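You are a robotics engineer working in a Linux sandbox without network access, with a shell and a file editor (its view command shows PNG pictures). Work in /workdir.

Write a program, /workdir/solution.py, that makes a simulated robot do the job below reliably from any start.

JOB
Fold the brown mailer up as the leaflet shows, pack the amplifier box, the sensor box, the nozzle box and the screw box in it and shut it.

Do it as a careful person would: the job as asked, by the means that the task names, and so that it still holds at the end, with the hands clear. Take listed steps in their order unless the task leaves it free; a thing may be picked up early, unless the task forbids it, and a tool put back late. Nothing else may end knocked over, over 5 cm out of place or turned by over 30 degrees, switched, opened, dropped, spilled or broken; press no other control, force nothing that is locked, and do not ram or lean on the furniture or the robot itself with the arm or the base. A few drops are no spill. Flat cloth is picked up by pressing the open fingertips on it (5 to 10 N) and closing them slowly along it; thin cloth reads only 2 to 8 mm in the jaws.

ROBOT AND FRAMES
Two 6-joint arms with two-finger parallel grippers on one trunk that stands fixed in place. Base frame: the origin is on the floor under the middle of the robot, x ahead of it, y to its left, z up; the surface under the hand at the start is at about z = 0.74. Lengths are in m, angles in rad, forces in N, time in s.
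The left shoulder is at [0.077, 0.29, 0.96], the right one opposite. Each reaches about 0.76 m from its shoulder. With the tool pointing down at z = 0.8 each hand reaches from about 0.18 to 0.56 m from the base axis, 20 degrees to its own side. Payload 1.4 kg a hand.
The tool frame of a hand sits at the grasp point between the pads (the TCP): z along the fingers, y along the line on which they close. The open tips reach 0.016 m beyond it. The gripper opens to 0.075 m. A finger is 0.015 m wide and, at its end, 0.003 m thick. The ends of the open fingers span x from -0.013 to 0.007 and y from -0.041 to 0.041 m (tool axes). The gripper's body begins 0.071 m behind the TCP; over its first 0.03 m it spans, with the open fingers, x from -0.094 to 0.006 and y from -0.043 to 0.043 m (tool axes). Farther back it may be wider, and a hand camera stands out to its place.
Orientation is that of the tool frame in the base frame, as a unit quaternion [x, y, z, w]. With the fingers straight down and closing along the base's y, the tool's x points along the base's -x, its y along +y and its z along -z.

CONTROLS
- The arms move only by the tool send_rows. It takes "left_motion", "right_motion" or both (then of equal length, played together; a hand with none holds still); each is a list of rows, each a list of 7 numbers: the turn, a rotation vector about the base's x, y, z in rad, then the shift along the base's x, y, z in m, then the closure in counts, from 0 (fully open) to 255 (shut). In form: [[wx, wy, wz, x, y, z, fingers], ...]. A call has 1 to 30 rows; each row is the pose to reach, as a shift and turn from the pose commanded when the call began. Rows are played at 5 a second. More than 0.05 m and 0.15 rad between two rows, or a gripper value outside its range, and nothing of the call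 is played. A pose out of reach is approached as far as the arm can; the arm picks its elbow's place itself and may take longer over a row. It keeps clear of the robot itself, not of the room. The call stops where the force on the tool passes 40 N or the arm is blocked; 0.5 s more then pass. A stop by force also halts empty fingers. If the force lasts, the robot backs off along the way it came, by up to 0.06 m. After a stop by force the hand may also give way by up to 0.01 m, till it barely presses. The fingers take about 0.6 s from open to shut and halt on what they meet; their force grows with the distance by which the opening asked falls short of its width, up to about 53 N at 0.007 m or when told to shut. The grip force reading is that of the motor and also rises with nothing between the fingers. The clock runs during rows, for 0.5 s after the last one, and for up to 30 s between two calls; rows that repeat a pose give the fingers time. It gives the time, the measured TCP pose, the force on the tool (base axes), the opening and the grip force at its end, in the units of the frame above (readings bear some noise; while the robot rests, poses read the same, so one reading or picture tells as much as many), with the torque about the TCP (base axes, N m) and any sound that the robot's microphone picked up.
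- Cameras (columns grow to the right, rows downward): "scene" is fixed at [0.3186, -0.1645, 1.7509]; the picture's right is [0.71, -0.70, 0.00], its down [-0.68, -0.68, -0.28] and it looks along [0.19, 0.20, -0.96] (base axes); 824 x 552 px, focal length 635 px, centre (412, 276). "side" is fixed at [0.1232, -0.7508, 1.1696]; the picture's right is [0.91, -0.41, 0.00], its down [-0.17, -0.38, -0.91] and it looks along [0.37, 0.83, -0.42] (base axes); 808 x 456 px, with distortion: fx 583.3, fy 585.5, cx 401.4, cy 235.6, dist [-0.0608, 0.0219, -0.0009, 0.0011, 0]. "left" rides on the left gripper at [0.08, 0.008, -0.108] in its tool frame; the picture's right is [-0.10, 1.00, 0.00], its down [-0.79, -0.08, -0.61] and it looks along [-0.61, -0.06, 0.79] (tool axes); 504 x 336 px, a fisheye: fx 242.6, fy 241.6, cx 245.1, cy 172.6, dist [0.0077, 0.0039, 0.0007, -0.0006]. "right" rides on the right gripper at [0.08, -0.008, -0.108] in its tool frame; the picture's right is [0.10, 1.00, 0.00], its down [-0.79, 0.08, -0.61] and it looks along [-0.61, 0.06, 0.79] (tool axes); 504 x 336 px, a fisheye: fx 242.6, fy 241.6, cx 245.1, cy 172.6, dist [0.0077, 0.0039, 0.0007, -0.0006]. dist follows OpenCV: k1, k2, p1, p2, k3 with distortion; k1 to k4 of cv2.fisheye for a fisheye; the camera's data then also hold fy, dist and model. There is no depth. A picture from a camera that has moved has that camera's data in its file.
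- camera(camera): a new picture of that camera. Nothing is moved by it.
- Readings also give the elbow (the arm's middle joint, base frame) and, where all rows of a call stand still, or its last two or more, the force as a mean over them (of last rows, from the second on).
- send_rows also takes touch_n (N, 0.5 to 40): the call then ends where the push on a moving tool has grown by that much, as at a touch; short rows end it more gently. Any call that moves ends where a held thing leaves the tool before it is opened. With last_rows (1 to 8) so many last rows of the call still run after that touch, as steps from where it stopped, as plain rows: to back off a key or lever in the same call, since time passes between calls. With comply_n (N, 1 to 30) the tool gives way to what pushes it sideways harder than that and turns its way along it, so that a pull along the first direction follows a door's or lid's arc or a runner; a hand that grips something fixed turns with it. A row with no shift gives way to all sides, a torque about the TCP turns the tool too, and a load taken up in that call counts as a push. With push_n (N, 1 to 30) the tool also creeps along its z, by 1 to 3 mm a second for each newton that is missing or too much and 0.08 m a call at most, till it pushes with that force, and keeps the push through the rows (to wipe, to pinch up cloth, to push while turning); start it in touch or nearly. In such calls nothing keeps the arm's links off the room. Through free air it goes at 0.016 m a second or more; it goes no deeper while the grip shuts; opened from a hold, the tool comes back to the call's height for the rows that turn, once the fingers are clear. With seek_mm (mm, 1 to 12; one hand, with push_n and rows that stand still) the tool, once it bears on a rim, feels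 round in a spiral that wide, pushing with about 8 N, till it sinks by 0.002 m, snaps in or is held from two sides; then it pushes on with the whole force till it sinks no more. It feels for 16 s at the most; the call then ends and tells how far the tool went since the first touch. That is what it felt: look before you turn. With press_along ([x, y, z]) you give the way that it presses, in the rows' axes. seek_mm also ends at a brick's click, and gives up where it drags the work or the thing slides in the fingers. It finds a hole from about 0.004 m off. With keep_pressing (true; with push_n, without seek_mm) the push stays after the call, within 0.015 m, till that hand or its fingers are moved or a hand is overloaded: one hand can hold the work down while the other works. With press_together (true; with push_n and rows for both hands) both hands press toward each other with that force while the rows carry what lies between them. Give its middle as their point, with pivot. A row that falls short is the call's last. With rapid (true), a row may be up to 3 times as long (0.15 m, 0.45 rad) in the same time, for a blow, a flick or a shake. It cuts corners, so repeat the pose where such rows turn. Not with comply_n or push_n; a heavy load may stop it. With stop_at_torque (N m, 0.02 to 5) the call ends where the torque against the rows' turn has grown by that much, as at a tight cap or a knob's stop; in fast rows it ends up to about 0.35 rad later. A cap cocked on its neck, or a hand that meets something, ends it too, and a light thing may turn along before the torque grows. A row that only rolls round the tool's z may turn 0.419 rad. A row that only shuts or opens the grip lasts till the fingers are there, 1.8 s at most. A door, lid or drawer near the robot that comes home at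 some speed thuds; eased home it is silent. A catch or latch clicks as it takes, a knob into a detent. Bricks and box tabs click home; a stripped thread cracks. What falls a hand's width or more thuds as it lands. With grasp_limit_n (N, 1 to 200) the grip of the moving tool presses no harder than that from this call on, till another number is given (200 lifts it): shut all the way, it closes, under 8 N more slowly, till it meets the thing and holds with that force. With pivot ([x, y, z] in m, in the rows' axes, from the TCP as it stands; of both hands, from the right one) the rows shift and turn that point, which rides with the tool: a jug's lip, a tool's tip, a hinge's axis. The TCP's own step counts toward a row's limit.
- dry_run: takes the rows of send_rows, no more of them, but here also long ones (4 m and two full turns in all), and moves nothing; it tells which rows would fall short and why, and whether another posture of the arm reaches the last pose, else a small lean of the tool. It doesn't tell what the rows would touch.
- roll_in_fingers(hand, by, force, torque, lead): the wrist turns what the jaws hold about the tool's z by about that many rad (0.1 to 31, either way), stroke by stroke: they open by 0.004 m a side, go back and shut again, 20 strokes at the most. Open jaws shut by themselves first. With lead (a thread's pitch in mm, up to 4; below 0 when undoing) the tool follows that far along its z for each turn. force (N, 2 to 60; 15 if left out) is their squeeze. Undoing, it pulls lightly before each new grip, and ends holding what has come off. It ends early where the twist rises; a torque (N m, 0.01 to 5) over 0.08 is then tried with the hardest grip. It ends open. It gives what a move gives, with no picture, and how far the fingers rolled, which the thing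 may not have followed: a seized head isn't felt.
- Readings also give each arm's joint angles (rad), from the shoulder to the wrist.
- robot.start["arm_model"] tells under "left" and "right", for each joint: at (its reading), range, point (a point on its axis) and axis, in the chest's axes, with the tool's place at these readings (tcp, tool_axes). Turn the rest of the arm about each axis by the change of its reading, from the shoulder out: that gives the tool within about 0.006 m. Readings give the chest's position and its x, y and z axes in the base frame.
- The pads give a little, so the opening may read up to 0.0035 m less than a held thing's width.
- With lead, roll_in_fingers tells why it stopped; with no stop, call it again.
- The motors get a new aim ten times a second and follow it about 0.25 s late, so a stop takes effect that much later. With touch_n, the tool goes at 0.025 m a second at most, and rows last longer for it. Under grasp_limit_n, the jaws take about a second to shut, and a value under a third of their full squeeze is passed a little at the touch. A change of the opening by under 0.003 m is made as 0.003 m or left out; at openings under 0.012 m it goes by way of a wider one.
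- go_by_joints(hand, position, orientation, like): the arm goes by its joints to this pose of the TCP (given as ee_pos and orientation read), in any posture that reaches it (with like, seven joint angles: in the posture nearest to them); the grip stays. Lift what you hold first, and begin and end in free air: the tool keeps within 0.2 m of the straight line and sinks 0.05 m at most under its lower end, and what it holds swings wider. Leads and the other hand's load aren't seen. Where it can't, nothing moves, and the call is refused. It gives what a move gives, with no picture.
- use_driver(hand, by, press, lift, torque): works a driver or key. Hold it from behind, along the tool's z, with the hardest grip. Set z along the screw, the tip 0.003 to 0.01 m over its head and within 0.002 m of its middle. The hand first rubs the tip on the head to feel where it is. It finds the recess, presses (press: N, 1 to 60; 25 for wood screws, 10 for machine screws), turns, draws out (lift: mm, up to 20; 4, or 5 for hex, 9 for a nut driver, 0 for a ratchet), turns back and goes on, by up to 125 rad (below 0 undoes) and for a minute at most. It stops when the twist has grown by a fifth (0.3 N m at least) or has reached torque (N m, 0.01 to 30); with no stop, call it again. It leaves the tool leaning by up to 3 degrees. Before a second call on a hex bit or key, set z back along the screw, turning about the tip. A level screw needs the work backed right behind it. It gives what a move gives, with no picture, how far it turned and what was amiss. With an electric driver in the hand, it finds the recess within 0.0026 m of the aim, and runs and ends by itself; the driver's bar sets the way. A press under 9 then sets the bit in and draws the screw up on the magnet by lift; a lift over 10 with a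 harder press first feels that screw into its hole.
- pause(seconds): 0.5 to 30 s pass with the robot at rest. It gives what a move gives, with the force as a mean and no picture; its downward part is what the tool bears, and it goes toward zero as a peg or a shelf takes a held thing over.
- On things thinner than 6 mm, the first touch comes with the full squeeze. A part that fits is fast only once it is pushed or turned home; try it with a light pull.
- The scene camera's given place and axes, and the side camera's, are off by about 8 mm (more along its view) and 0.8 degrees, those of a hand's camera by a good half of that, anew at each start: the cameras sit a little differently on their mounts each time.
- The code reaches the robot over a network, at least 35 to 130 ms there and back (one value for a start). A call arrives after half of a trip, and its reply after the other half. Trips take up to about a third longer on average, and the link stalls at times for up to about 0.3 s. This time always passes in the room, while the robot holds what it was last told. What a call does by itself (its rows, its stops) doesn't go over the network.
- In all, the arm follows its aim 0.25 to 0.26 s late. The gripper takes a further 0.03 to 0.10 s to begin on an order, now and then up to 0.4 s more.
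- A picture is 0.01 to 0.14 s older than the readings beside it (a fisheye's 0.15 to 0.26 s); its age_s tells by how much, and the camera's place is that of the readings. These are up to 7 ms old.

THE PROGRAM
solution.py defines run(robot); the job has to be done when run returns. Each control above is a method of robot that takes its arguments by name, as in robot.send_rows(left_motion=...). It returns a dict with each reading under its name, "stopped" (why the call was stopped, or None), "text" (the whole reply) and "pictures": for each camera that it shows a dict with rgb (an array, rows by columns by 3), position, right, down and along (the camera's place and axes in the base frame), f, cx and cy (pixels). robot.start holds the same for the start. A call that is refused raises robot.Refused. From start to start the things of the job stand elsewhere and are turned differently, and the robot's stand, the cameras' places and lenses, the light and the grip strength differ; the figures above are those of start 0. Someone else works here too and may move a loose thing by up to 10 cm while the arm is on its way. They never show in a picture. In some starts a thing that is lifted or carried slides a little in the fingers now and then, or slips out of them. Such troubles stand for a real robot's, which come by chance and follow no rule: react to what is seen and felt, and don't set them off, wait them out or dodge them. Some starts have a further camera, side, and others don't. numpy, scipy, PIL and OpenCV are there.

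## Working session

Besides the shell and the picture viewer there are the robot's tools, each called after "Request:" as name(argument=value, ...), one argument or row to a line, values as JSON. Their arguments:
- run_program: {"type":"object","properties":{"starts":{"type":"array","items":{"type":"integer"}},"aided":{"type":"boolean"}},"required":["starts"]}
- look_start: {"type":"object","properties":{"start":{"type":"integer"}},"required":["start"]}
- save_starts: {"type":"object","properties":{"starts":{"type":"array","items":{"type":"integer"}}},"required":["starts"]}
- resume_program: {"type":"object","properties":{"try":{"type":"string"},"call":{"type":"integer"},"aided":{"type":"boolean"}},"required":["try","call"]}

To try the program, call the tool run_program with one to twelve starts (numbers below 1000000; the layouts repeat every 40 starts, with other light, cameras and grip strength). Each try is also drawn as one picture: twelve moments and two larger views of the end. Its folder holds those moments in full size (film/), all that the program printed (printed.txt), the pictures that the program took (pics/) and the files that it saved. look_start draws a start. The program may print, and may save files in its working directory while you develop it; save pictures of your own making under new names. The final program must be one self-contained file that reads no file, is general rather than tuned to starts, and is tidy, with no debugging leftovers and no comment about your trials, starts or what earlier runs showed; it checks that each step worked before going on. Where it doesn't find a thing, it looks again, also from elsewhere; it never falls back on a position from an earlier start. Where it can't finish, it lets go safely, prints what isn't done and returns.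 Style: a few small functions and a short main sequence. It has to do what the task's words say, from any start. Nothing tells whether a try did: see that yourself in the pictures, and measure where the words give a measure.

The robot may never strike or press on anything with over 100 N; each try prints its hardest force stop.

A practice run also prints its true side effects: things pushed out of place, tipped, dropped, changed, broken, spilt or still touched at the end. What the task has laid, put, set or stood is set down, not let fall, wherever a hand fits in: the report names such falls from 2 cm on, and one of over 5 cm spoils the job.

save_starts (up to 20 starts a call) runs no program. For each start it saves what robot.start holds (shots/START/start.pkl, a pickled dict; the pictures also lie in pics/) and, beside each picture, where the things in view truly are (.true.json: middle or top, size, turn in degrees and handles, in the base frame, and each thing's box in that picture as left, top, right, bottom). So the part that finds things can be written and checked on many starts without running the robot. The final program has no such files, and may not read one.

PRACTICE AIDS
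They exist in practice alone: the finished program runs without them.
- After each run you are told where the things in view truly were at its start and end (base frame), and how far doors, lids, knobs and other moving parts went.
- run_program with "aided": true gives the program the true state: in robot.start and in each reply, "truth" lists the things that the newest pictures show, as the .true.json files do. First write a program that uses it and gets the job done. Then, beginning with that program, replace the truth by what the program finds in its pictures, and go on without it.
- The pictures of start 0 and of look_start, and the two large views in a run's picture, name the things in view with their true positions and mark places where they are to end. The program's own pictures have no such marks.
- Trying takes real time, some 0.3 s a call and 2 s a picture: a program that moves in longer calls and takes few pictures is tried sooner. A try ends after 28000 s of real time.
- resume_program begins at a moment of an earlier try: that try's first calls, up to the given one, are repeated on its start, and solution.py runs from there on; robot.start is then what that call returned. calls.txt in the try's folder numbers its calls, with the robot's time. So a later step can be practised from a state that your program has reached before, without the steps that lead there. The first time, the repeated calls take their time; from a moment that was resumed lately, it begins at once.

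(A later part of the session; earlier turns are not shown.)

```bash
cd /workdir; cat src/f_look.py src/i_pack.py src/dev.py
```

```text
# ---------------------------------------------------------------- finding things

SIZES = {"amplifier": (84, 36), "nozzle": (72, 28), "screw": (46, 34), "sensor": (56, 38)}
COLOURS = {"amplifier": (175, 172, 168), "nozzle": (190, 155, 55), "screw": (50, 110, 65), "sensor": (45, 80, 145)}
GREY, LABEL, PRINT = (118, 122, 128), (190, 188, 184), (150, 148, 145)
BOX_HEIGHT = 0.018
TABLE_SIZE = np.array([0.445, 0.85])
SQUARE = np.array([(1, 1), (1, -1), (-1, -1), (-1, 1)]) / 2


def box_picture(name, yaw, foot, cell):
    """How a box on the table looks in a plan of its top, in which its foot appears shifted."""
    size = MM * np.array(SIZES[name])
    half = int((np.linalg.norm(size) / 2 + 0.004) / cell)
    picture = np.full((4 * (2 * half + 1),) * 2 + (3,), GREY, np.uint8)
    top, label, text = (SQUARE * size * share @ turn([0, 0, yaw])[:2, :2].T for share in (1, 0.84, (0.7, 0.58)))
    for corners, colour in ((np.r_[top, top + foot], 0.65 * np.array(COLOURS[name])), (top, COLOURS[name]),
                            (label, LABEL), (text, PRINT)):
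        hull = cv2.convexHull(np.int32(16 * (4 * (corners[:, ::-1] / cell + half) + 1.5)))
        cv2.fillConvexPoly(picture, hull, tuple(map(float, colour)), shift=4)
    return cv2.resize(picture, None, fx=0.25, fy=0.25, interpolation=cv2.INTER_AREA).astype(np.float32)


def tints(rgb):
    """Brightness and two colour differences, on a scale on which the light only adds a constant."""
    return np.log(cv2.GaussianBlur(rgb, (0, 0), 0.7) + 8) @ np.float32([[0.3, 0.7, -0.6], [0.3, 0, 1.2], [0.3, -0.7, -0.6]])


def match_box(view, name, low, high, cell, yaws):
    """The pose in a rectangle of the table at which the picture looks most like a box, and how much so."""
    xs, ys = (np.arange(a - 0.05, b + 0.05, cell) for a, b in zip(low, high))
    plan = tints(view.plan(view.rgb, xs, ys, TABLE + BOX_HEIGHT).astype(np.float32))
    sight = view.T[:3, 3] - np.r_[np.add(low, high) / 2, TABLE]
    best = -1, None
    for yaw in yaws:
        picture = tints(box_picture(name, yaw, BOX_HEIGHT * sight[:2] / sight[2], cell))
        _, score, _, (j, i) = cv2.minMaxLoc(cv2.matchTemplate(plan, picture, cv2.TM_CCOEFF_NORMED))
        if score > best[0]:
            best = score, flat(xs[i + len(picture) // 2], ys[j + len(picture) // 2], yaw)
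    return best


def find_box(view, name, low, high):
    """A box's pose and how well it is seen."""
    _, box = match_box(view, name, low, high, 0.003, np.radians(np.arange(0, 180, 10)))
    return match_box(view, name, box[:2, 3] - 0.005, box[:2, 3] + 0.005, MM, yaw_of(box) + np.radians(np.arange(-12, 13, 1.5)))


def rises(grey):
    """How much a plan's brightness rises at each of its rows."""
    rise = np.clip(np.log(grey[4:] + 4) - np.log(grey[:-4] + 4), -0.5, 0.5)
    return np.pad((rise * (grey[4:] * grey[:-4] > 0)).mean(1), 2)


def find_table(grey, view, blank):
    """The table's part before the leaflet, as its near right and its far left corner."""
    cell, (x, y) = 0.002, blank[:2, 3]
    deep, wide = np.int32(np.round(TABLE_SIZE / cell))
    xs = x + np.arange(-0.3, TABLE_SIZE[0], cell)
    edge, foot = (rises(view.plan(grey, xs, y + np.arange(-half, half, cell))) for half in (0.38, 0.15))
    near = xs[np.argmax(edge[:-deep] + 0.3 * foot[deep:])]
    ys = y + np.arange(-0.6, 0.6, cell)
    sides = rises(view.plan(grey, near + np.arange(0.03, 0.55, cell), ys).T)
    right = ys[np.argmax(sides[:-wide] - sides[wide:])]
    return np.array([near, right]), np.array([near, right]) + TABLE_SIZE


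def cover(view, solids, zoom=1):
    """The pixels that these convex solids hide."""
    mask = np.zeros(np.multiply(view.grey.shape, zoom), np.uint8)
    pixels = np.int32(16 * np.clip(zoom * view.project(np.concatenate(solids)) - 0.5, -5000, 5000))
    for corners in np.split(pixels, np.cumsum([len(solid) for solid in solids])[:-1]):
        cv2.fillConvexPoly(mask, cv2.convexHull(corners), 1, shift=4)
    return mask


def filled(card):
    """Count what is enclosed by card as card."""
    outlines, _ = cv2.findContours(np.uint8(card > 0), cv2.RETR_EXTERNAL, cv2.CHAIN_APPROX_SIMPLE)
    inside = cv2.drawContours(np.zeros(card.shape, np.uint8), outlines, -1, 1, cv2.FILLED)
    return np.where(cv2.erode(inside, np.ones((5, 5))), 1, card)


def fit_mailer(view, card, expected, first):
    """Shift, turn and bend the expected mailer till it covers the card in the picture and nothing else.
    Returns how well it does so, and the mailer."""
    ears = [name for name in PANELS if "ear" in name[0]]
    names = ["back", "lid"] + ears
    names += [name for name in PANELS if name not in names and name != "floor"]
    cost = np.array([1, 1, 2] + [0.3 if name in ears else {"lid": 1.5, "back": 10}.get(name, 4) for name in names])
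    moves = list(np.eye(len(cost)))
    moves.insert(5, moves[3] - moves[4])
    card = cv2.resize(card, None, fx=2, fy=2)

    def shape(x):
        return Mailer(expected.place @ pose(turn([0, 0, x[2] / 150]), [x[0] * MM, x[1] * MM, 0]),
                      {name: expected.angles[name] + by for name, by in zip(names, x[3:])})

    def score(x):
        solids = shape(x).solids()
        if min(solid[:, 2].min() for solid in solids) < TABLE - 0.0015:
            return -np.inf
        mask = cover(view, solids, 2)
        return cv2.mean(card, mask)[0] * cv2.countNonZero(mask) / 4 - cost @ np.abs(x)

    x = np.zeros(len(cost))
    best = score(x)
    for count, steps in (first, (10, (12, 6, 3, 1.5)), (None, (6, 3, 1.5, 0.7))):
        for step in steps:
            before = -np.inf
            while best > before + 3:
                before = best
                for move, by in product(moves[:count], (step, -step)):
                    while (new := score(x + by * move)) > best:
                        x, best = x + by * move, new
    return best, shape(x)


class Eye:
    """The calibrated scene camera, and what it has learnt of the room from its first picture."""

    def __init__(self, hands, view, blank):
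        self.hands, self.T = hands, view.T
        self.table = low, high = find_table(view.grey * self.free(view), view, blank)
        corners = (low + high + [0.2, 0]) / 2 + SQUARE * (high - low + [0.17, -0.03])
        top = cover(view, [np.c_[corners, np.full(4, TABLE)]]) > 0
        card = cover(view, Mailer(blank).solids())
        self.brown = np.median(view.brown[top & (card == 0)]), np.median(view.brown[card > 0])
        self.dark = np.where(top, -1.0, 0.5) * np.median(view.grey[card > 0])
        drawings = np.uint8(self.card(view) > -0.3) > cv2.dilate(card, np.ones((7, 7)))
        self.plain = 1 - cv2.dilate(np.uint8(drawings), np.ones((3, 3)))

    def free(self, view):
        return 1 - cover(view, [solid for arm in self.hands.both for solid in arm.solids()])

    def card(self, view):
        """For each pixel 1 where it shows card and -1 where it does not."""
        table, card = self.brown
        return np.float32(np.clip(np.minimum(4 * (view.brown - (table + card) / 2) / (card - table),
                                             (view.grey - self.dark) / 15), -1, 1))

    def view(self, arm=None):
        if arm:
            return View(self.hands.picture(arm.name), arm.true_pose() @ arm.lens)
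        return View(self.hands.picture("scene"), self.T)

    def mailer(self, place, *shapes):
        """The mailer as it lies now. The search starts from this place, with each of these sets of angles."""
        view = self.view()
        card = filled(self.card(view) * self.plain * self.free(view))
        fits = []
        for first in ((6, (4, 2)), (3, (64, 32, 16, 8, 4, 2)), (2, (64, 32, 16, 8))):
            fits += [fit_mailer(view, card, Mailer(place, angles), first) for angles in shapes]
            score, mailer = max(fits, key=lambda fit: fit[0])
            self.quality = score / card[card > 0].sum()
            if self.quality > 0.9:
                break
        return mailer

    def boxes(self, names):
        """Where these boxes are on the table. The hands' cameras look for what the scene camera misses."""
        found, (low, high) = {}, self.table
        for arm in (None, *self.hands.both):
            if arm:
                self.hands.travel({arm: [pose(attitude(0, 5, 0), [0.42, 0.25 * arm.side, 1.0])]})
            view = self.view(arm)
            if arm:
                park(self.hands, arm)
            for name in set(names) - set(found):
                score, box = find_box(view, name, low, high + [0.1, 0])
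                print('   box', name, '%.2f' % score, box[:2, 3] / MM)
                if score > 0.6:
                    found[name] = box
            if len(found) == len(names):
                return found
        raise Failed(f"the {' and the '.join(set(names) - set(found))} box was not found")


# ---------------------------------------------------------------- the small boxes

SLOTS = {"amplifier": (2, 42, 0), "nozzle": (2, -46, 0), "screw": (-19, -4, 90), "sensor": (24, -4, 90)}
PACKING_LEAN = 28


def slot(mailer, name):
    u, v, yaw = SLOTS[name]
    return turned(mailer.place @ pose(p=[u * MM, v * MM, CARD]), yaw)


def reach_margin(arm, T):
    """How far the nearest joint stays from its stop; below zero out of reach or too near the robot's stand."""
    q, miss = arm.solve(T, arm.home)
    bulges = apply(T, MM * np.array([(98, 0, -150), (98, 0, -116), (-44, 0, -215), (-94, 0, -100)]))
    if miss > MM or ((bulges[:, 0] < 0.195) & (bulges[:, 2] < 0.92)).any():
        return -1.0
    return min(np.min(q - arm.offset - arm.limits[:, 0]), np.min(arm.limits[:, 1] - q + arm.offset))


def by_joints(arm, T, start=None):
    """Waypoints for a long way through free air, on which no joint winds up against its stop."""
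    first, last = arm.solve(arm.goal if start is None else start)[0], arm.solve(T, arm.home)[0]
    ends = [arm.forward(q) for q in (first, last)]
    shares = np.linspace(0, 1, 2 + int(np.abs(last - first).max() / 0.3))[1:-1]
    return [pose(arm.forward(first + t * (last - first))[:3, :3], between(*ends, t)[:3, 3]) for t in shares] + [T]


def reaches(arm, T):
    near = np.linalg.norm(apply(T, [-0.044, 0, -0.18]) - arm.points[1]) < 0.53
    return near and all(reach_margin(arm, above(T, height)) > 0.05 for height in (0, 70))


def hold(turned_by, lean):
    """A hand's pose in a box's frame."""
    return at(turned(np.eye(4), turned_by), 0, 0, 3.5, 0, lean, 0)


def span(name, turned_by):
    return MM * SIZES[name][turned_by % 180 == 0]


def packing_holds(name):
    return [(SLOTS[name][2] + flip, PACKING_LEAN) for flip in (0, 180)]


def any_holds(name):
    turns = [SLOTS[name][2] + by for by in (0, 180, 90, 270) if span(name, SLOTS[name][2] + by) < 0.06]
    return [(turned_by, lean) for lean in (PACKING_LEAN, 10, 45) for turned_by in turns]


def grips(hands, box, holds, skews=(0,)):
    """The arms that reach a box with one of these holds, the nearer one first. A box that is
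    taken askew turns straight between the fingers."""
    arms = sorted(hands.both, key=lambda arm: -arm.side * box[1, 3])
    for skew, arm, held in product(skews, arms, holds):
        if reaches(arm, turned(box, skew) @ hold(*held)):
            yield arm, held, turned(box, skew) @ hold(*held)


def take_box(hands, eye, arm, name, box, grip, width):
    """Pick a box up, if it is still there when the hand arrives."""
    over = above(grip, 80)
    hands.travel({arm: [(arm.goal, min(OPEN, width + 0.03))] + by_joints(arm, over) + [above(grip, 45)]})
    score, seen = find_box(eye.view(arm), name, box[:2, 3] - 0.02, box[:2, 3] + 0.02)
    print('   hand sees', name, '%.2f' % score, (seen[:2, 3] - box[:2, 3]) / MM)
    if score < 0.45 or gap(seen, box)[0] > 0.014:
        return False
    hands.move({arm: [above(grip, 30), above(grip, 20), above(grip, 10), above(grip, 4), grip]})
    hands.move({arm: [SHUT, grip, grip, grip]}, grasp_limit_n=22)
    if abs(arm.width - width) < 0.005 and not hands.move({arm: [over]}, carrying=True):
        return True
    hands.move({arm: [min(OPEN, width + 0.03), over]}, grasp_limit_n=200)
    return False


def put_box(hands, arm, goal, width, via=()):
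    over, path, last = above(goal, 80), [], arm.goal
    for T in (*via, over):
        path, last = path + by_joints(arm, T, last), T
    if hands.move({arm: path + [above(goal, 30)]}, speed=0.2, spin=0.7, carrying=True):
        hands.move({arm: [arm.goal]}, grasp_limit_n=200)
        return False
    hands.move({arm: [above(goal, 16), above(goal, 8), above(goal, 3), (goal, 1.5 * DOWN)]}, speed=0.1)
    arm.opening = arm.width - 0.002
    hands.move({arm: [width + 0.005, (goal, SLACK), above(goal, 14), over]}, grasp_limit_n=200)
    return True


def outline(place, corners):
    return apply(place, np.c_[corners, np.zeros(len(corners))])[:, :2]


def rectangle(place, first, last, half):
    return outline(place, MM * np.array([(first, half), (last, half), (last, -half), (first, -half)]))


def busy_zones(blank, sideways, upright):
    """The parts of the table over which the mailer or the hands pass while it is folded."""
    zones = [outline(pose(between(blank, sideways, t)[:3, :3], between(blank, sideways, min(1, t + ahead))[:3, 3]), OUTLINE)
             for t in np.linspace(0, 1, 10) for ahead in (0, 0.3)]
    zones += [rectangle(between(sideways, upright, t), -90, 90, 220) for t in np.linspace(0, 1, 5)]
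    return zones + [rectangle(sideways, -200, 340, 55), rectangle(upright, -70, 70, 320), rectangle(upright, 0, 300, 150)]


def room(zones, point):
    return -max(within(zone, point) for zone in zones)


def radius(name):
    return MM * np.hypot(*SIZES[name]) / 2


def parking_places(eye, zones, name, boxes):
    """Spots on the table that are clear of the zones and of the other boxes, the best first."""
    low, high = eye.table
    middle = flat(high[0], (low[1] + high[1]) / 2, 0)
    zones = zones + [rectangle(middle, -20, 300, 200)]
    spots = []
    for spot in product(np.arange(low[0] + 0.06, high[0] + 0.1, 0.02), np.arange(low[1] + 0.055, high[1] - 0.05, 0.02)):
        free = min([room(zones, np.array(spot))] + [np.linalg.norm(box[:2, 3] - spot) - radius(other) - 0.01
                                                   for other, box in boxes.items() if other != name]) - radius(name)
        if free > -0.02:
            spots.append((0.05 * np.linalg.norm(boxes[name][:2, 3] - spot) - min(free, 0.02), spot))
    return [spot for _, spot in sorted(spots)]


def plan_parking(hands, eye, zones, name, boxes):
    """An arm, its grip on a box, the box's width there, and where the hand is to set it down."""
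    options = list(islice(grips(hands, boxes[name], any_holds(name), (0, 15, -15, 30, -30)), 3))
    for spot in parking_places(eye, zones, name, boxes):
        for (arm, held, grip), yaw in product(options, (0, 40, -40)):
            box = flat(*spot, np.radians(yaw - held[0]))
            if arm.side * spot[1] > -0.15 and reaches(arm, box @ hold(*held)) and any(grips(hands, box, packing_holds(name))):
                return arm, grip, span(name, held[0]), box @ hold(*held)
    raise Failed(f"there is no place for the {name} box")


def in_the_way(hands, zones, boxes):
    return [name for name, box in boxes.items() if room(zones, box[:2, 3]) < radius(name)
            or not any(grips(hands, box, packing_holds(name)))]


def spread_boxes(hands, mailer, arm):
    """Push the two long boxes apart with the backs of the fingers, to make room between them."""
    T = at(mailer.place, 2, -4, 10, 0, PACKING_LEAN, 0)
    hands.move({arm: [(above(T, 80), 0.035), above(T, 10), T, 0.055, 0.068, 0.068, 0.06, above(T, 80)]})
# ---- dev only
import pickle, base64, zlib
np.set_printoptions(precision=1, suppress=True, linewidth=200)
class Spy:
    def __init__(s, robot, n=0):
        s.r, s.n, s.start, s.Refused, s.T, s.log, s.last = robot, n, robot.start, robot.Refused, {}, [], robot.start
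        s.time = 0; s.note(robot.start)
    def note(s, r):
        for t in r.get('truth', []): s.T[t['name'].replace('brown mailer ', '')] = dict(t, n=s.n)
    def __getattr__(s, k):
        def f(**a):
            s.n += 1
            r = getattr(s.r, k)(**a); s.note(r)
            if 'left_force' in r: s.last = r
            s.time = r.get('time_s', s.time)
            if r.get('stopped'): print('  STOP', s.n, k, r['stopped'][:75])
            odd = [l for l in r['text'].split('\n') if k != 'camera' and not l.startswith(('left_', 'right_', 'chest', 'time_s', 'left joints', 'right joints', 'stops so far', 'stopped in'))]
            if odd: print('  TXT', s.n, odd)
            return r
        return f
SHORT = {'front wall':'F','back wall':'B','lid':'lid','tuck flap':'flap'}
for _s in ('left','right'):
    for _a,_b in (('front ear','fe'),('back ear','be'),('outer wall','o'),('wall top','t'),('inner wall','i'),('lid wing','w')): SHORT[_s+' '+_a]=_s[0].upper()+_b
def true_mailer(spy):
    b = spy.T['brown mailer']; return flat(*b['centre'][:2], np.radians(b['yaw'] + 90))
def report(H, label='', M=None, arms=()):
    spy = H.robot; b = spy.T.get('brown mailer')
    s = ' '.join(f"{SHORT[k]}={t['now']:.0f}" + ('' if t['n'] == spy.n else '?') for k, t in spy.T.items() if k in SHORT and abs(t['now']) > .6)
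    print(f'[{spy.n}] {label}:', s, '|', b and (b['centre'], b['yaw'] + 90, b['tilt']))
    for a in arms:
        print('     ', a.name, 'tip', apply(inverse(M), a.true_pose()[:3, 3]) / MM, 'goal', apply(inverse(M), a.goal[:3, 3]) / MM, 'F', a.force @ M[:3, :3], 'w %.1f' % (a.width / MM), 'g %.1f' % spy.last[a.name+'_finger_force'], 'rot %.1f' % np.degrees(gap(a.goal, a.true_pose())[1]))
def snap(H, *names):
    k = H.robot.n
    for n in names:
        p = H.picture(n); cv2.imwrite(f's{k:03d}_{n}.jpg', p['rgb'][..., ::-1], [cv2.IMWRITE_JPEG_QUALITY, 95])
LOG=[]; LOOKS_LOG=[]; say=print
def print(*a):
    LOG.append(' '.join(map(str,a)))
def flush():
    open('log.txt','w').write('\n'.join(LOG)+'\n'); pickle.dump(LOOKS_LOG,open('looks.pkl','wb'))
def save(H, name, **extra):
    if 'eye' in extra: extra['eye']={k:v for k,v in extra['eye'].__dict__.items() if k!='hands'}
    if 'm' in extra: extra['m']=(extra['m'].place,extra['m'].angles)
    d = dict(n=H.robot.n, arms=[a.__dict__ for a in H.both], extra=extra, T=H.robot.T)
    pickle.dump(d, open(f'ck_{name}.pkl', 'wb')); print('checkpoint', name, H.robot.n)
def load(robot):
    d = pickle.loads(zlib.decompress(base64.b64decode(CKPT)))
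    H = Hands.__new__(Hands); H.robot = Spy(robot, d['n']); H.heard = ''; H.robot.T = d['T']
    H.both = tuple(Arm.__new__(Arm) for _ in range(2)); H.left, H.right = H.both
    for a, x in zip(H.both, d['arms']): a.push = SLACK; a.lapsed = False; a.lost = True; a.bearing = FINGERTIPS; a.__dict__.update(x)
    X=d['extra']
    if 'eye' in X: e=Eye.__new__(Eye); e.__dict__.update(X['eye']); e.hands=H; X['eye']=e; X['m']=Mailer(*X['m'])
    return H, X
def trace(H, M, cuts, cams=(), minlen=4):
    """Split the next long moves at these waypoint numbers and report."""
    def move(paths, **k):
        n = max(map(len, paths.values()))
        if n < minlen: return Hands.move(H, paths, **k)
        cs = [0] + [c for c in cuts if c < n] + [n]
        for a, b in zip(cs, cs[1:]):
            r = Hands.move(H, {arm: p[a:b] or [arm.goal] for arm, p in paths.items()}, **k)
            if cams: snap(H, *cams)
            report(H, 'wp%d' % b, M, list(paths))
            if r: return r
    H.move = move
def untrace(H): H.__dict__.pop('move', None)
KEYS = {'F':'front','B':'back','lid':'lid','flap':'flap'}
for _s,_g in (('L',1),('R',-1)):
    for _a,_b in (('fe','front ear'),('be','back ear'),('o','outer'),('t','top'),('i','inner'),('w','wing')): KEYS[_s+_a]=(_b,_g)
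def truth(H, *cams):
    snap(H, *(cams or ('scene','side'))); spy=H.robot
    return Mailer(true_mailer(spy), {KEYS[SHORT[k]]: t['now'] for k, t in spy.T.items() if k in SHORT})
def dbg(H,label,cams=('side',)):
    snap(H,*cams); report(H,label,true_mailer(H.robot),[a for a in H.both if np.linalg.norm(a.push)>0])
def res(H,a,label):
    print('   ',H.robot.n,a.name,label,'miss',(a.true_pose()[:3,3]-a.goal[:3,3])/MM,'dq',np.round(np.degrees(a.goal_joints-a.offset-a.joints),2).tolist(),'lead',np.round(np.degrees(a.lead),1).tolist(),'w %.1f g %.1f'%(a.width/MM,H.robot.last[a.name+'_finger_force']))
NAMES={v:k for k,v in KEYS.items()}
_mailer=Eye.mailer
def mailer_logged(eye,place,*shapes):
    m=_mailer(eye,place,*shapes); H=eye.hands; spy=H.robot
    LOOKS_LOG.append(dict(n=spy.n,place=place,shapes=shapes,joints=[a.joints for a in H.both],got=(m.place,m.angles),T=dict(spy.T),t=spy.time))
    out=f'[{spy.n}] SEE q{eye.quality:.2f} {m.place[:2,3]/MM} {np.degrees(yaw_of(m.place)):.1f}'
    if 'brown mailer' in spy.T:
        t=true_mailer(spy); out+=f' err {(m.place[:2,3]-t[:2,3])/MM} {np.degrees(wrap(yaw_of(m.place)-yaw_of(t))):.1f}'
    ta={KEYS[SHORT[k]]: t for k, t in spy.T.items() if k in SHORT}
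    for k,a in m.angles.items():
        t=ta.get(k)
        if k!='floor' and (abs(a)>8 or (t and abs(t['now'])>8)): out+=f" {NAMES[k]}={a:.0f}"+(f"/{t['now']:.0f}"+'?'*(t['n']!=spy.n) if t else '')
    print(out); return m
Eye.mailer=mailer_logged
```

```bash
cd /workdir; cat src/g_fold.py src/h_sides.py src/j_close.py
```

```text
# ---------------------------------------------------------------- folding

DOWN = np.array([0, 0, -1.0])


def at(frame, x, y, z, yaw=0, lean=0, toward=0, pad=0.0):
    """A hand's pose in a frame, in mm and degrees. With pad, the place is that of the point so
    far along the closing line, as a rule one fingertip."""
    return frame @ pose(attitude(yaw, lean, toward), MM * np.array([x, y, z])) @ pose(p=[0, -pad * MM, 0])


def along(frame, *force):
    return frame[:3, :3] @ np.array(force, float)


def polar(radius, degrees):
    return radius * np.cos(np.radians(degrees)), radius * np.sin(np.radians(degrees))


def turned(frame, degrees):
    return frame @ pose(turn([0, 0, np.radians(degrees)]))


def above(T, height):
    return shifted(T, [0, 0, height * MM])


def landing(T):
    """The last centimetre of a way down, in steps short enough for a soft touch."""
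    return [above(T, height) for height in (14, 11, 8, 5, 2.5, 0)]


def edge_lift(R, side, shapes, panel, spot, hinge, squeeze, opening=OPEN):
    """The path on which an open hand's outer pad bears on a flat panel's edge and carries it up.
    shapes are the mailers that it passes through."""
    def hand(shape, out=0.0):
        return pose(R, shape.point(panel, *spot) + out * MM * shape.outward(panel) - R[:, 1] * side * opening / 2)

    first, inward = shapes[0], -shapes[0].outward(panel)
    path = [(above(hand(first, 7), 50), opening), *landing(hand(first, 7)), 3 * DOWN,
            (hand(first), 0.6 * squeeze * inward + 3 * DOWN), (hand(first, -2), squeeze * inward + 2 * DOWN)]
    path += [(hand(shape, -2), squeeze * unit((hinge - shape.point(panel, *spot)) * [1, 1, 0.6]))
             for shape in shapes[1:]]
    return path + [SLACK, hand(shapes[3], 25)]


def run_paths(hands, paths, speed=0.07):
    """Go to the paths' beginnings briskly and follow them with care."""
    return (hands.travel({arm: path[:1] for arm, path in paths.items()})
            or hands.move({arm: path[1:] for arm, path in paths.items()}, speed=speed))


def press_path(T, push):
    return [(above(T, 70), SHUT), *landing(T), push]


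def drag(hands, points, places, force=5):
    """Press each hand's shut fingers on a point of the mailer and take it through these places."""
    paths = {}
    for arm, point in points.items():
        R = attitude(-90 * arm.side, 20, -90 * arm.side)
        track = [pose(R, apply(place, np.r_[point, CARD + MM])) for place in places]
        down = np.array([0, 0, -force])
        paths[arm] = [(above(track[0], 70), SHUT), *landing(track[0]), down]
        paths[arm] += [(B, down + 0.55 * force * unit(B[:3, 3] - A[:3, 3])) for A, B in zip(track, track[1:])]
        paths[arm] += [track[-1], down, SLACK, above(track[-1], 70)]
    hands.travel({arm: path[:1] for arm, path in paths.items()})
    hands.move({arm: path[1:] for arm, path in paths.items()}, speed=0.08)


SPOTS = MM * np.array([(u, side * v) for u, v in ((-83, 115), (83, 115), (0, 135), (0, 180), (175, 105), (240, 50))
                       for side in (1, -1)])


def stroke(hands, mailer, goal, near, force=7):
    """Drag the flat blank toward a goal, turning it by 50 degrees at most. The fingers hold best
    on small panels far from the middle."""
    share = min(1, np.radians(50) / (gap(mailer, goal)[1] + 1e-9))
    places = [between(mailer, goal, t) for t in np.linspace(0, share, 7)]
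    tracks = np.array([apply(place, np.c_[SPOTS, np.zeros(len(SPOTS))]) for place in places])
    beyond = np.maximum(0, near - tracks[..., 0].min(0)) + np.maximum(0, tracks[..., 0].max(0) - 0.56)
    points = {arm: SPOTS[np.argmax((arm.side * tracks[..., 1]).min(0) - 10 * beyond)] for arm in hands.both}
    drag(hands, points, places, force)
    return places[4]


def touch(shape, panel, spot, R, force=0, drag=0):
    """A waypoint on which shut fingers push a panel on, sliding toward its crease if there is drag."""
    return pose(R, shape.point(panel, *spot)), force * (shape.normal(panel) - drag * shape.outward(panel))


def back_off(T, by):
    return T @ pose(p=[0, 0, -by * MM])


# ---------------------------------------------------------------- back and front wall, lid to one side

RISE = [(50, 60, 7, 0), (70, 60, 7, 0), (90, 58, 7.5, 0), (110, 54, 8, 0.2), (130, 46, 8, 0.45)]
FLATTEN = [(140, 27, 13, 0.45), (147, 22, 22, 0.45)]
EASE = [(138, 27, 6, 0.45), (125, 35, 2, 0.45), (105, 45, 0, 0), (80, 55, 0, 0), (55, 58, 0, 0)]


def lid_and_front_hand(hands, mailer):
    return (hands.left, hands.right) if mailer.place[1, 0] > 0 else (hands.right, hands.left)


def facing(mailer, yaw, lean, toward):
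    """A hand's attitude, counted from the mailer's axis that points away from the robot."""
    return turned(mailer.place, -90 * np.sign(mailer.place[1, 0]))[:3, :3] @ attitude(yaw, lean, toward)


def inward(mailer, arm, lean):
    return facing(mailer, 0, lean, -90 * arm.side)


def wall_arc(mailer, arm, wall, spot, rows):
    return [touch(mailer.bent({wall: angle}), wall, spot, inward(mailer, arm, lean), force, drag)
            for angle, lean, force, drag in rows]


def flatten_wall(hands, mailer, arm, wall, spot):
    """Press a wall down and keep it there till its crease has set."""
    hands.move({arm: wall_arc(mailer, arm, wall, spot, FLATTEN)}, speed=0.04)
    hands.robot.pause(seconds=20)
    dbg(hands, 'flat')
    hands.move({arm: wall_arc(mailer, arm, wall, spot, EASE)}, speed=0.07)
    hands.move({arm: [back_off(arm.goal, 60), shifted(back_off(arm.goal, 60), [0, 0.12 * arm.side, 0])]}, speed=0.15)


def swing_lid(hands, mailer, arm):
    """Raise the tuck flap's edge off the table, take the flap and swing the lid and back wall up by it."""
    shapes = [mailer.bent({"back": min(0.3 * a, 5), "lid": a - min(0.3 * a, 5), "flap": min(0.3 * a, 7)})
              for a in (0, 3, 7, 12, 18, 24, 30, 36, 40)]
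    path = edge_lift(inward(mailer, arm, 7), arm.side, shapes, "flap", (270, 0), mailer.point("back", 54, 0, 1.5), 10.5)
    run_paths(hands, {arm: path[:10]})
    hands.move({arm: path[10:]}, speed=0.1)
    dbg(hands, 'lifted')
    R = inward(mailer, arm, 60)
    ready, under = (pose(R, mailer.point("floor", u, 0, 6) - arm.side * R[:, 1] * 0.0275) for u in (290, 242))
    hands.move({arm: [(above(ready, 45), 0.055), above(ready, 15)]})
    hands.move({arm: [ready, under]}, speed=0.04)

    def swung(back, lid, force=1):
        shape = mailer.bent({"back": back, "lid": lid})
        return (pose(inward(mailer, arm, max(18, 90 - back - lid)), shape.point("flap", 237, 0, 1.5)),
                force * (3 * shape.normal("flap") + 2 * shape.outward("flap")))

    hands.move({arm: [(swung(8, 12)[0], 0.015), SHUT, swung(10, 14, 0), swung(25, 15), swung(45, 15), swung(75, 12)]}, speed=0.1)
    dbg(hands, 'swung')
    hands.move({arm: [swung(45, 12, 0), 0.05, back_off(swung(45, 12)[0], 70)]})


def fold_back(hands, mailer):
    arm, holder = lid_and_front_hand(hands, mailer)
    u = mailer.place[:3, 0]
    R = inward(mailer, holder, 58)
    run_paths(hands, {holder: press_path(pose(R, mailer.point("floor", -10, 0, 4)), 15 * DOWN + 5 * u)})
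    swing_lid(hands, mailer, arm)
    dbg(hands, 'let go')
    hands.move({arm: [(wall_arc(mailer, arm, "back", (304, 0), [(25, 50, 0, 0)])[0][0], SHUT),
                      *wall_arc(mailer, arm, "back", (224, 0), [(10, 60, 0, 0)]),
                      *wall_arc(mailer, arm, "back", (109, 0), [(28, 60, 0, 0)])]}, speed=0.15)
    hands.move({arm: wall_arc(mailer, arm, "back", (104, 0), RISE + [(138, 30, 15, 0.45)])})
    dbg(hands, '138')
    shape = mailer.bent({"back": 138})
    hands.move({holder: [SLACK, back_off(holder.goal, 90),
                         *[touch(shape.bent({"lid": a}), "lid", (207, 0), R, 0) for a in (10,)],
                         *[touch(shape.bent({"lid": a}), "lid", (207, 0), R, 0)[0] for a in (-15,)],
                         (touch(shape.bent({"lid": -40}), "lid", (207, 0), R, 0)[0], -2.5 * shape.bent({"lid": -40}).normal("lid"))]})
    hands.robot.pause(seconds=10)
    dbg(hands, 'lid back')
    hands.move({holder: [(back_off(holder.goal, 170), SLACK)]})
    flatten_wall(hands, mailer, arm, "back", (104, 0))
    park(hands)


def fold_front(hands, mailer, look):
    lifter, arm = lid_and_front_hand(hands, mailer)
    spot = lambda r: (-54 - r, -30 * lifter.side)
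    slope = 90 - mailer.angles["back"] - mailer.angles["lid"]
    grip = pose(turn(mailer.place[:3, 1] * np.radians(slope)) @ facing(mailer, 0, 10, 0), mailer.point("flap", 240, 0, 1.5))
    hands.travel({lifter: [(above(back_off(grip, 50), 20), OPEN)],
                arm: [(wall_arc(mailer, arm, "front", spot(110), [(25, 60, 0, 0)])[0][0], SHUT)]})
    hands.move({lifter: [grip, SHUT, grip, above(grip, 70)]})
    dbg(hands, 'lifted')
    hands.move({arm: wall_arc(mailer, arm, "front", spot(80), [(4, 60, 0, 0)])
                + wall_arc(mailer, arm, "front", spot(30), [(10, 60, 0, 0)])}, speed=0.08)
    hands.move({lifter: [above(grip, 4), 0.03, OPEN, back_off(grip, 60)]})
    dbg(hands, 'propped')
    mailer = look(mailer)
    hold = pose(facing(mailer, 0, 25, 0), mailer.point("floor", 9, 10 * lifter.side, 4))
    hands.move({lifter: [(above(hold, 230), SHUT), above(hold, 30)]})
    hands.move({lifter: [above(hold, 24), above(hold, 20), above(hold, 17), *landing(hold), 17 * DOWN]}, speed=0.07)
    dbg(hands, 'held')
    mailer = look(mailer)
    hands.move({arm: wall_arc(mailer, arm, "front", spot(46), [(15, 60, 3, 0), (25, 60, 6, 0), (37, 60, 7, 0)] + RISE + [(139, 44, 13, 0.45)])}, speed=0.07)
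    dbg(hands, '130')
    hands.move({lifter: [SLACK, above(lifter.goal, 230)]})
    flatten_wall(hands, mailer, arm, "front", spot(51))
    park(hands)


def turn_upright(hands, mailer, place):
    """Lift the mailer by its tuck flap and set it down at this place."""
    arm = lid_and_front_hand(hands, mailer)[0]

    def grip(share):
        shape = Mailer(between(mailer.place, place, share), mailer.angles)
        return shape.frame("flap") @ pose(turn([0, np.radians(87), 0]) @ attitude(-90 * arm.side, 67, -90 * arm.side),
                                          MM * np.array([243, 40 * arm.side, 1.5]))

    hands.travel({arm: [(above(back_off(grip(0), 30), 50), OPEN)]})
    hands.move({arm: [grip(0), SHUT, grip(0), *[above(grip(share), 55) for share in (0, 0.33, 0.66, 1)],
                      above(grip(1), 3), 0.03, OPEN, above(back_off(grip(1), 60), 40)]})
    park(hands)


# ---------------------------------------------------------------- ears and side walls, lid away from the robot

def astride(mailer, side, inward, forward):
    """The attitude of a hand that comes from one side, with its closing line across the side wall."""
    return mailer.place[:3, :3] @ turn([-side * np.radians(inward), 0, 0]) @ attitude(0, forward, 0)


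def aside(mailer, T, side, v=230, z=170):
    """A pose moved out to one side of the mailer and up."""
    u = apply(inverse(mailer.place), T[:3, 3])[0]
    return pose(T[:3, :3], apply(mailer.place, [u, side * v * MM, z * MM]))


def hold_floor(hands, mailer, arm, opening):
    """Press on the floor with spread fingers, which also keep the front and back wall from leaning in."""
    T = at(mailer.place, 0, 24 * arm.side, 4, -90 * arm.side, 40, -90 * arm.side)
    hands.travel({arm: [(aside(mailer, T, arm.side), SHUT), above(back_off(T, 60), 70), above(T, 25)]})
    hands.move({arm: [above(T, 18), opening, *landing(T), 15 * DOWN]}, speed=0.07)


def leave_floor(hands, mailer, arm):
    T = arm.goal
    hands.move({arm: [SLACK, above(T, 8), 0.02, above(back_off(T, 60), 70), aside(mailer, T, arm.side)]}, speed=0.15)


EAR_ARCS = {"front ear": [(-70, 90, 35, 90), (-30, 90, 35, 90), (15, 90, 35, 90), (60, 90, 38, 90), (95, 90, 42, 90),
                          (118, 90, 45, 85), (138, 90, 45, 80)],
            "back ear": [(-72, 0, 58, 90), (-30, 0, 58, 90), (15, 0, 58, 88), (60, 20, 56, 80), (95, 50, 54, 70),
                         (118, 72, 52, 63), (136, 82, 49, 59)]}


def fold_ear(hands, mailer, arm, name):
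    side, ear = arm.side, (name, arm.side)
    end = 1 if name == "back ear" else -1
    path = [touch(mailer.bent({ear: angle}), ear, (74 * end, 129 * side),
                  mailer.place[:3, :3] @ attitude(-yaw * side, lean, -toward * side), 2 * (angle > -50))
            for angle, yaw, lean, toward in EAR_ARCS[name]]
    first, last = shifted(path[0][0], along(mailer.place, 0.014 * end, 0.004 * side, 0)), path[3][0]
    hands.move({arm: [(aside(mailer, first, side, 210, 110), SHUT), aside(mailer, first, side, 170, 40), first]}, speed=0.15)
    hands.move({arm: path}, speed=0.08)
    hands.robot.pause(seconds=15)
    hands.move({arm: [(path[-2][0], SLACK), path[-3][0], last]}, speed=0.06)
    hands.move({arm: [aside(mailer, last, side, 150, 45), aside(mailer, last, side, 200, 110)]}, speed=0.15)


def right_walls(hands, mailer, arm):
    """Push the front and the back wall up till their ears stand on the floor."""
    side = arm.side
    for wall, end, yaw, lean in (("front", -1, 90, 40), ("back", 1, 0, 68)):
        R = mailer.place[:3, :3] @ attitude(-yaw * side, lean, -90 * side)
        ready, near, home = (touch(mailer.bent({wall: angle}), wall, (90 * end, 76 * side), R, force)
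                             for angle, force in ((45, 0), (75, 0), (94, 4)))
        first = shifted(ready[0], along(mailer.place, 0.005 * end, 0, 0.008))
        hands.move({arm: [(aside(mailer, first, side, 200, 110), SHUT), aside(mailer, first, side, 140, 50), first]}, speed=0.15)
        hands.move({arm: [near, home, home[0], (first, SLACK)]}, speed=0.05)
        hands.move({arm: [aside(mailer, first, side, 140, 50), aside(mailer, first, side, 200, 110)]}, speed=0.15)


def rolled(mailer, side, outer, bend):
    return mailer.bent({("outer", side): outer, ("top", side): bend / 2, ("inner", side): bend / 2})


def lift_path(mailer, side, top, squeeze):
    shapes = [rolled(mailer, side, a - min(0.3 * a, 8), 2 * min(0.3 * a, 8)) for a in (0, 4, 9, 15, 22, 30, 38, 46) if a <= top]
    return edge_lift(astride(mailer, side, 9, 16), side, shapes, ("inner", side), (-8, side * 214.5),
                     mailer.point("floor", -8, side * 93, 1.5), squeeze, 0.045)


# The three creases' angles, how far from the last one the upper fingertip pushes, the opening,
# the hand's lean inward and forward, and the push.
HOOK = [(2, 0, 0, 66, 0, 52, 5, 0), (2, 0, 0, 40, 0, 54, 5, 0), (6, 0, 0, 22, 0, 56, 8, 0), (20, 3, 6, 22, 0, 58, 10, 2),
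        (40, 5, 10, 22, 10, 58, 14, 2.5), (65, 5, 10, 22, 35, 58, 18, 3), (88, 8, 10, 22, 45, 58, 22, 4)]
TUCK = [(90, 25, 12, 22, 45, 56, 24, 7), (90, 50, 12, 22, 45, 48, 26, 7.5), (90, 75, 12, 22, 45, 35, 26, 8), (90, 95, 15, 22, 45, 22, 26, 8.5),
        (90, 92, 45, 26, 36, 8, 28, 5), (90, 90, 75, 30, 20, 2, 32, 0)]


def side_path(mailer, side, rows):
    path, inner = [], ("inner", side)
    for *angles, reach, opening, lean, forward, force in rows:
        shape = mailer.bent(dict(zip((("outer", side), ("top", side), inner), angles)))
        R = astride(mailer, side, lean, forward)
        tip = shape.point(inner, 0, side * (158 + reach))
        path.append((pose(R, tip + R[:, 1] * side * opening * MM / 2), opening * MM, force * shape.normal(inner)))
    return path


def lift_side(hands, mailer, arm, rounds=((38, 9.5), (46, 9))):
    for top, squeeze in rounds:
        run_paths(hands, {arm: lift_path(mailer, arm.side, top, squeeze)})


def tuck_side(hands, mailer, arm):
    path = side_path(mailer, arm.side, HOOK + TUCK)
    first = shifted(path[0][0], along(mailer.place, 0, 0.012 * arm.side, 0))
    hands.travel({arm: [(above(first, 40), SHUT), above(first, 12)]})
    hands.move({arm: path}, speed=0.07)


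def seat_wall(hands, mailer, arm):
    """Pinch the double wall and press on it with the palm, till its tabs click into the floor."""
    def hand(u, z, forward):
        return pose(astride(mailer, arm.side, 0, forward), apply(mailer.place, MM * np.array([u, 90 * arm.side, z])))

    home = hand(38, 13, 50)
    hands.move({arm: [(hand(15, 30, 38), 0.018, SLACK), hand(38, 26, 50), hand(38, 16, 50)]}, speed=0.05)
    hands.heard, arm.bearing = "", PALM
    for force in (24, 27, 30):
        hands.move({arm: [(home, 0.006, SLACK), SLACK, force * DOWN]})
        hands.move({arm: [(home, force * DOWN), 0.014, 0.014]})
        dbg(hands, 'pressed', (arm.name,))
        if hands.heard.count("click") > 1:
            break
    hands.move({arm: [(hand(38, 18, 50), SLACK), 0.04, hand(10, 85, 40), aside(mailer, hand(0, 0, 30), arm.side)]})
    arm.bearing = FINGERTIPS
    return "click" in hands.heard


# ---------------------------------------------------------------- wings, flap and lid

def sideways(mailer, side, inward, forward, yaw=90):
    """The attitude of a hand that comes from one side, with its closing line across the front wall."""
    return mailer.place[:3, :3] @ turn([0, -np.radians(forward), 0]) @ attitude(-yaw * side, inward, -90 * side)


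def near_finger(shape, panel, spot, R, side, opening, force):
    """A waypoint on which the finger nearer to the robot pushes a panel on, and into the jaws once it is past upright."""
    push = force * shape.bent({panel: min(shape.angles[panel], 95)}).normal(panel)
    return pose(R, shape.point(panel, *spot) + R[:, 1] * side * opening * MM / 2), opening * MM, push


def front_grip(mailer, arm):
    return pose(sideways(mailer, arm.side, 57, 0), apply(mailer.place, MM * np.array([-54, 48 * arm.side, 47])))


def hold_front(hands, mailer, arm):
    T = front_grip(mailer, arm)
    hands.travel({arm: [(above(back_off(T, 130), 60), 0.03), above(back_off(T, 20), 40)]})
    hands.move({arm: [T, SHUT, T, T, 12 * DOWN]}, speed=0.08)


def leave_front(hands, mailer, arm):
    T = front_grip(mailer, arm)
    hands.move({arm: [SLACK, 0.025, above(back_off(T, 40), 15), above(back_off(T, 150), 40)]})


# The lid's angle and the wing's or flap's, the opening, the hand's lean inward and forward, its yaw, and the push.
WING = [(-18, 25, 70, 58, -5, 90, 0), (-18, 55, 60, 58, -5, 90, 1), (-18, 80, 45, 58, -8, 90, 3.5), (-20, 105, 47, 58, -10, 90, 5),
        (-20, 125, 39, 58, -12, 90, 6), (-18, 150, 24, 58, -14, 90, 5), (-16, 178, 3, 58, -14, 90, 2)]
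WING_BACK = [(-14, 150, 30, 58, -14, 90, 0), (-16, 110, 60, 58, -10, 90, 0), (-18, 70, 60, 58, -5, 90, 0)]
FLAP = [(-30, 35, 60, 30, 15, 90, 0), (-5, 60, 70, 30, 12, 90, 2), (8, 72, 75, 30, 8, 90, 4), (14, 86, 75, 30, 4, 90, 6),
        (16, 100, 60, 30, 0, 90, 7), (20, 112, 47, 30, 0, 90, 6), (25, 122, 39, 30, 0, 90, 2)]


def lid_path(mailer, side, panel, spot, rows):
    return [near_finger(mailer.bent({"lid": lid, panel: angle}), panel, spot, sideways(mailer, side, *attitude_), side, opening, force)
            for lid, angle, opening, *attitude_, force in rows]


def wing_grip(mailer, side, lid, angle):
    shape, wing = mailer.bent({"lid": lid, ("wing", side): angle}), ("wing", side)
    R = shape.frame(wing)[:3, :3] @ turn([0, np.pi / 2, 0]) @ attitude(-90 * side, 55, -90 * side)
    return pose(R, shape.point(wing, 156, 97 * side, 1.5))


def bend_wing(hands, mailer, arm):
    """Pinch a wing and wrench it round, so that it stays about half folded."""
    grip = lambda lid, angle: wing_grip(mailer, arm.side, lid, angle)
    first, last = grip(mailer.angles["lid"], 0), grip(-18, 60)
    hands.travel({arm: [(above(back_off(first, 130), 20), OPEN), back_off(first, 60)]})
    hands.move({arm: [first, 0.03, SHUT, first, *[grip(-18, angle) for angle in (20, 45, 70, 92, 112)]]})
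    dbg(hands, 'wrenched', ('side', arm.name))
    hands.move({arm: [grip(-18, 85), last, 0.045, back_off(last, 75)]})


def fold_wing(hands, mailer, arm):
    side = arm.side
    path, back = (lid_path(mailer, side, ("wing", side), (166, 114 * side), rows) for rows in (WING, WING_BACK))
    first, last = path[0][0], back[-1][0]
    hands.travel({arm: [(back_off(first, 50), 0.07)]})
    hands.move({arm: path}, speed=0.08)
    dbg(hands, 'flat')
    hands.move({arm: back + [back_off(last, 60), above(back_off(last, 130), 40)]})


def wrench_path(mailer, side):
    return [(pose(sideways(mailer, side, 28, max(0, lid + flap)), shape.point("flap", 232, 33 * side, 1.5)), -force * shape.normal("lid"))
            for lid, flap, force in ((mailer.angles["lid"], 0, 0), (-26, 28, 2), (-32, 55, 4), (-38, 80, 5), (-42, 104, 5), (-32, 60, 0))
            for shape in [mailer.bent({"lid": lid, "flap": flap})]]


def bend_flap(hands, mailer, arm):
    path = wrench_path(mailer, arm.side)
    first, last = path[0][0], path[-1][0]
    hands.travel({arm: [(above(back_off(first, 90), 10), OPEN), back_off(first, 60)]})
    hands.move({arm: [first, 0.03, (path[1][0], SHUT), path[1], *path[2:-1]]})
    dbg(hands, 'wrenched')
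    hands.move({arm: [path[-1], 0.05, back_off(last, 70)]})


def carry_path(mailer, side):
    """Waypoints on which the jaws hold flap and lid in a V and take the flap's edge in behind the front wall."""
    path = []
    for lid, force in ((25, 3), (40, 5), (55, 5), (63, 5), (70, 5)):
        shape = mailer.bent({"lid": lid, "flap": 122})
        ends = shape.point("flap", 253, 30 * side), shape.point("lid", 181, 30 * side)
        path.append((pose(sideways(mailer, side, 30, 0.8 * (lid - 25)), np.mean(ends, 0)),
                     force * DOWN))
    return path


def shut_lid(hands, mailer, arm):
    side = arm.side
    path = lid_path(mailer, side, "flap", (253, 30 * side), FLAP)
    hands.travel({arm: [(above(path[0][0], 45), 0.06)]})
    hands.move({arm: path}, speed=0.08)
    dbg(hands, 'V')
    leave_front(hands, mailer, hands.other(arm))
    hands.move({arm: carry_path(mailer, side)}, speed=0.06)
    dbg(hands, 'in')
    hands.move({arm: press_lid_path(mailer, side)}, speed=0.05)
    dbg(hands, 'shut')
    hands.robot.pause(seconds=20)
    hands.move({arm: [SLACK, above(arm.goal, 10)]}, speed=0.03)
    park(hands)


def press_lid_path(mailer, side):
    path = []
    for lid, opening, forward, force in ((71, 43, 22, 4), (73, 56, 4, 5), (82, 58, -3, 6), (90, 58, 0, 8), (90, 58, 0, 14)):
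        shape, R = mailer.bent({"lid": lid}), sideways(mailer, side, 25, forward)
        path.append((pose(R, shape.point("lid", 181, 30 * side) - R[:, 1] * side * opening * MM / 2), opening * MM, force * shape.normal("lid")))
    return path
```

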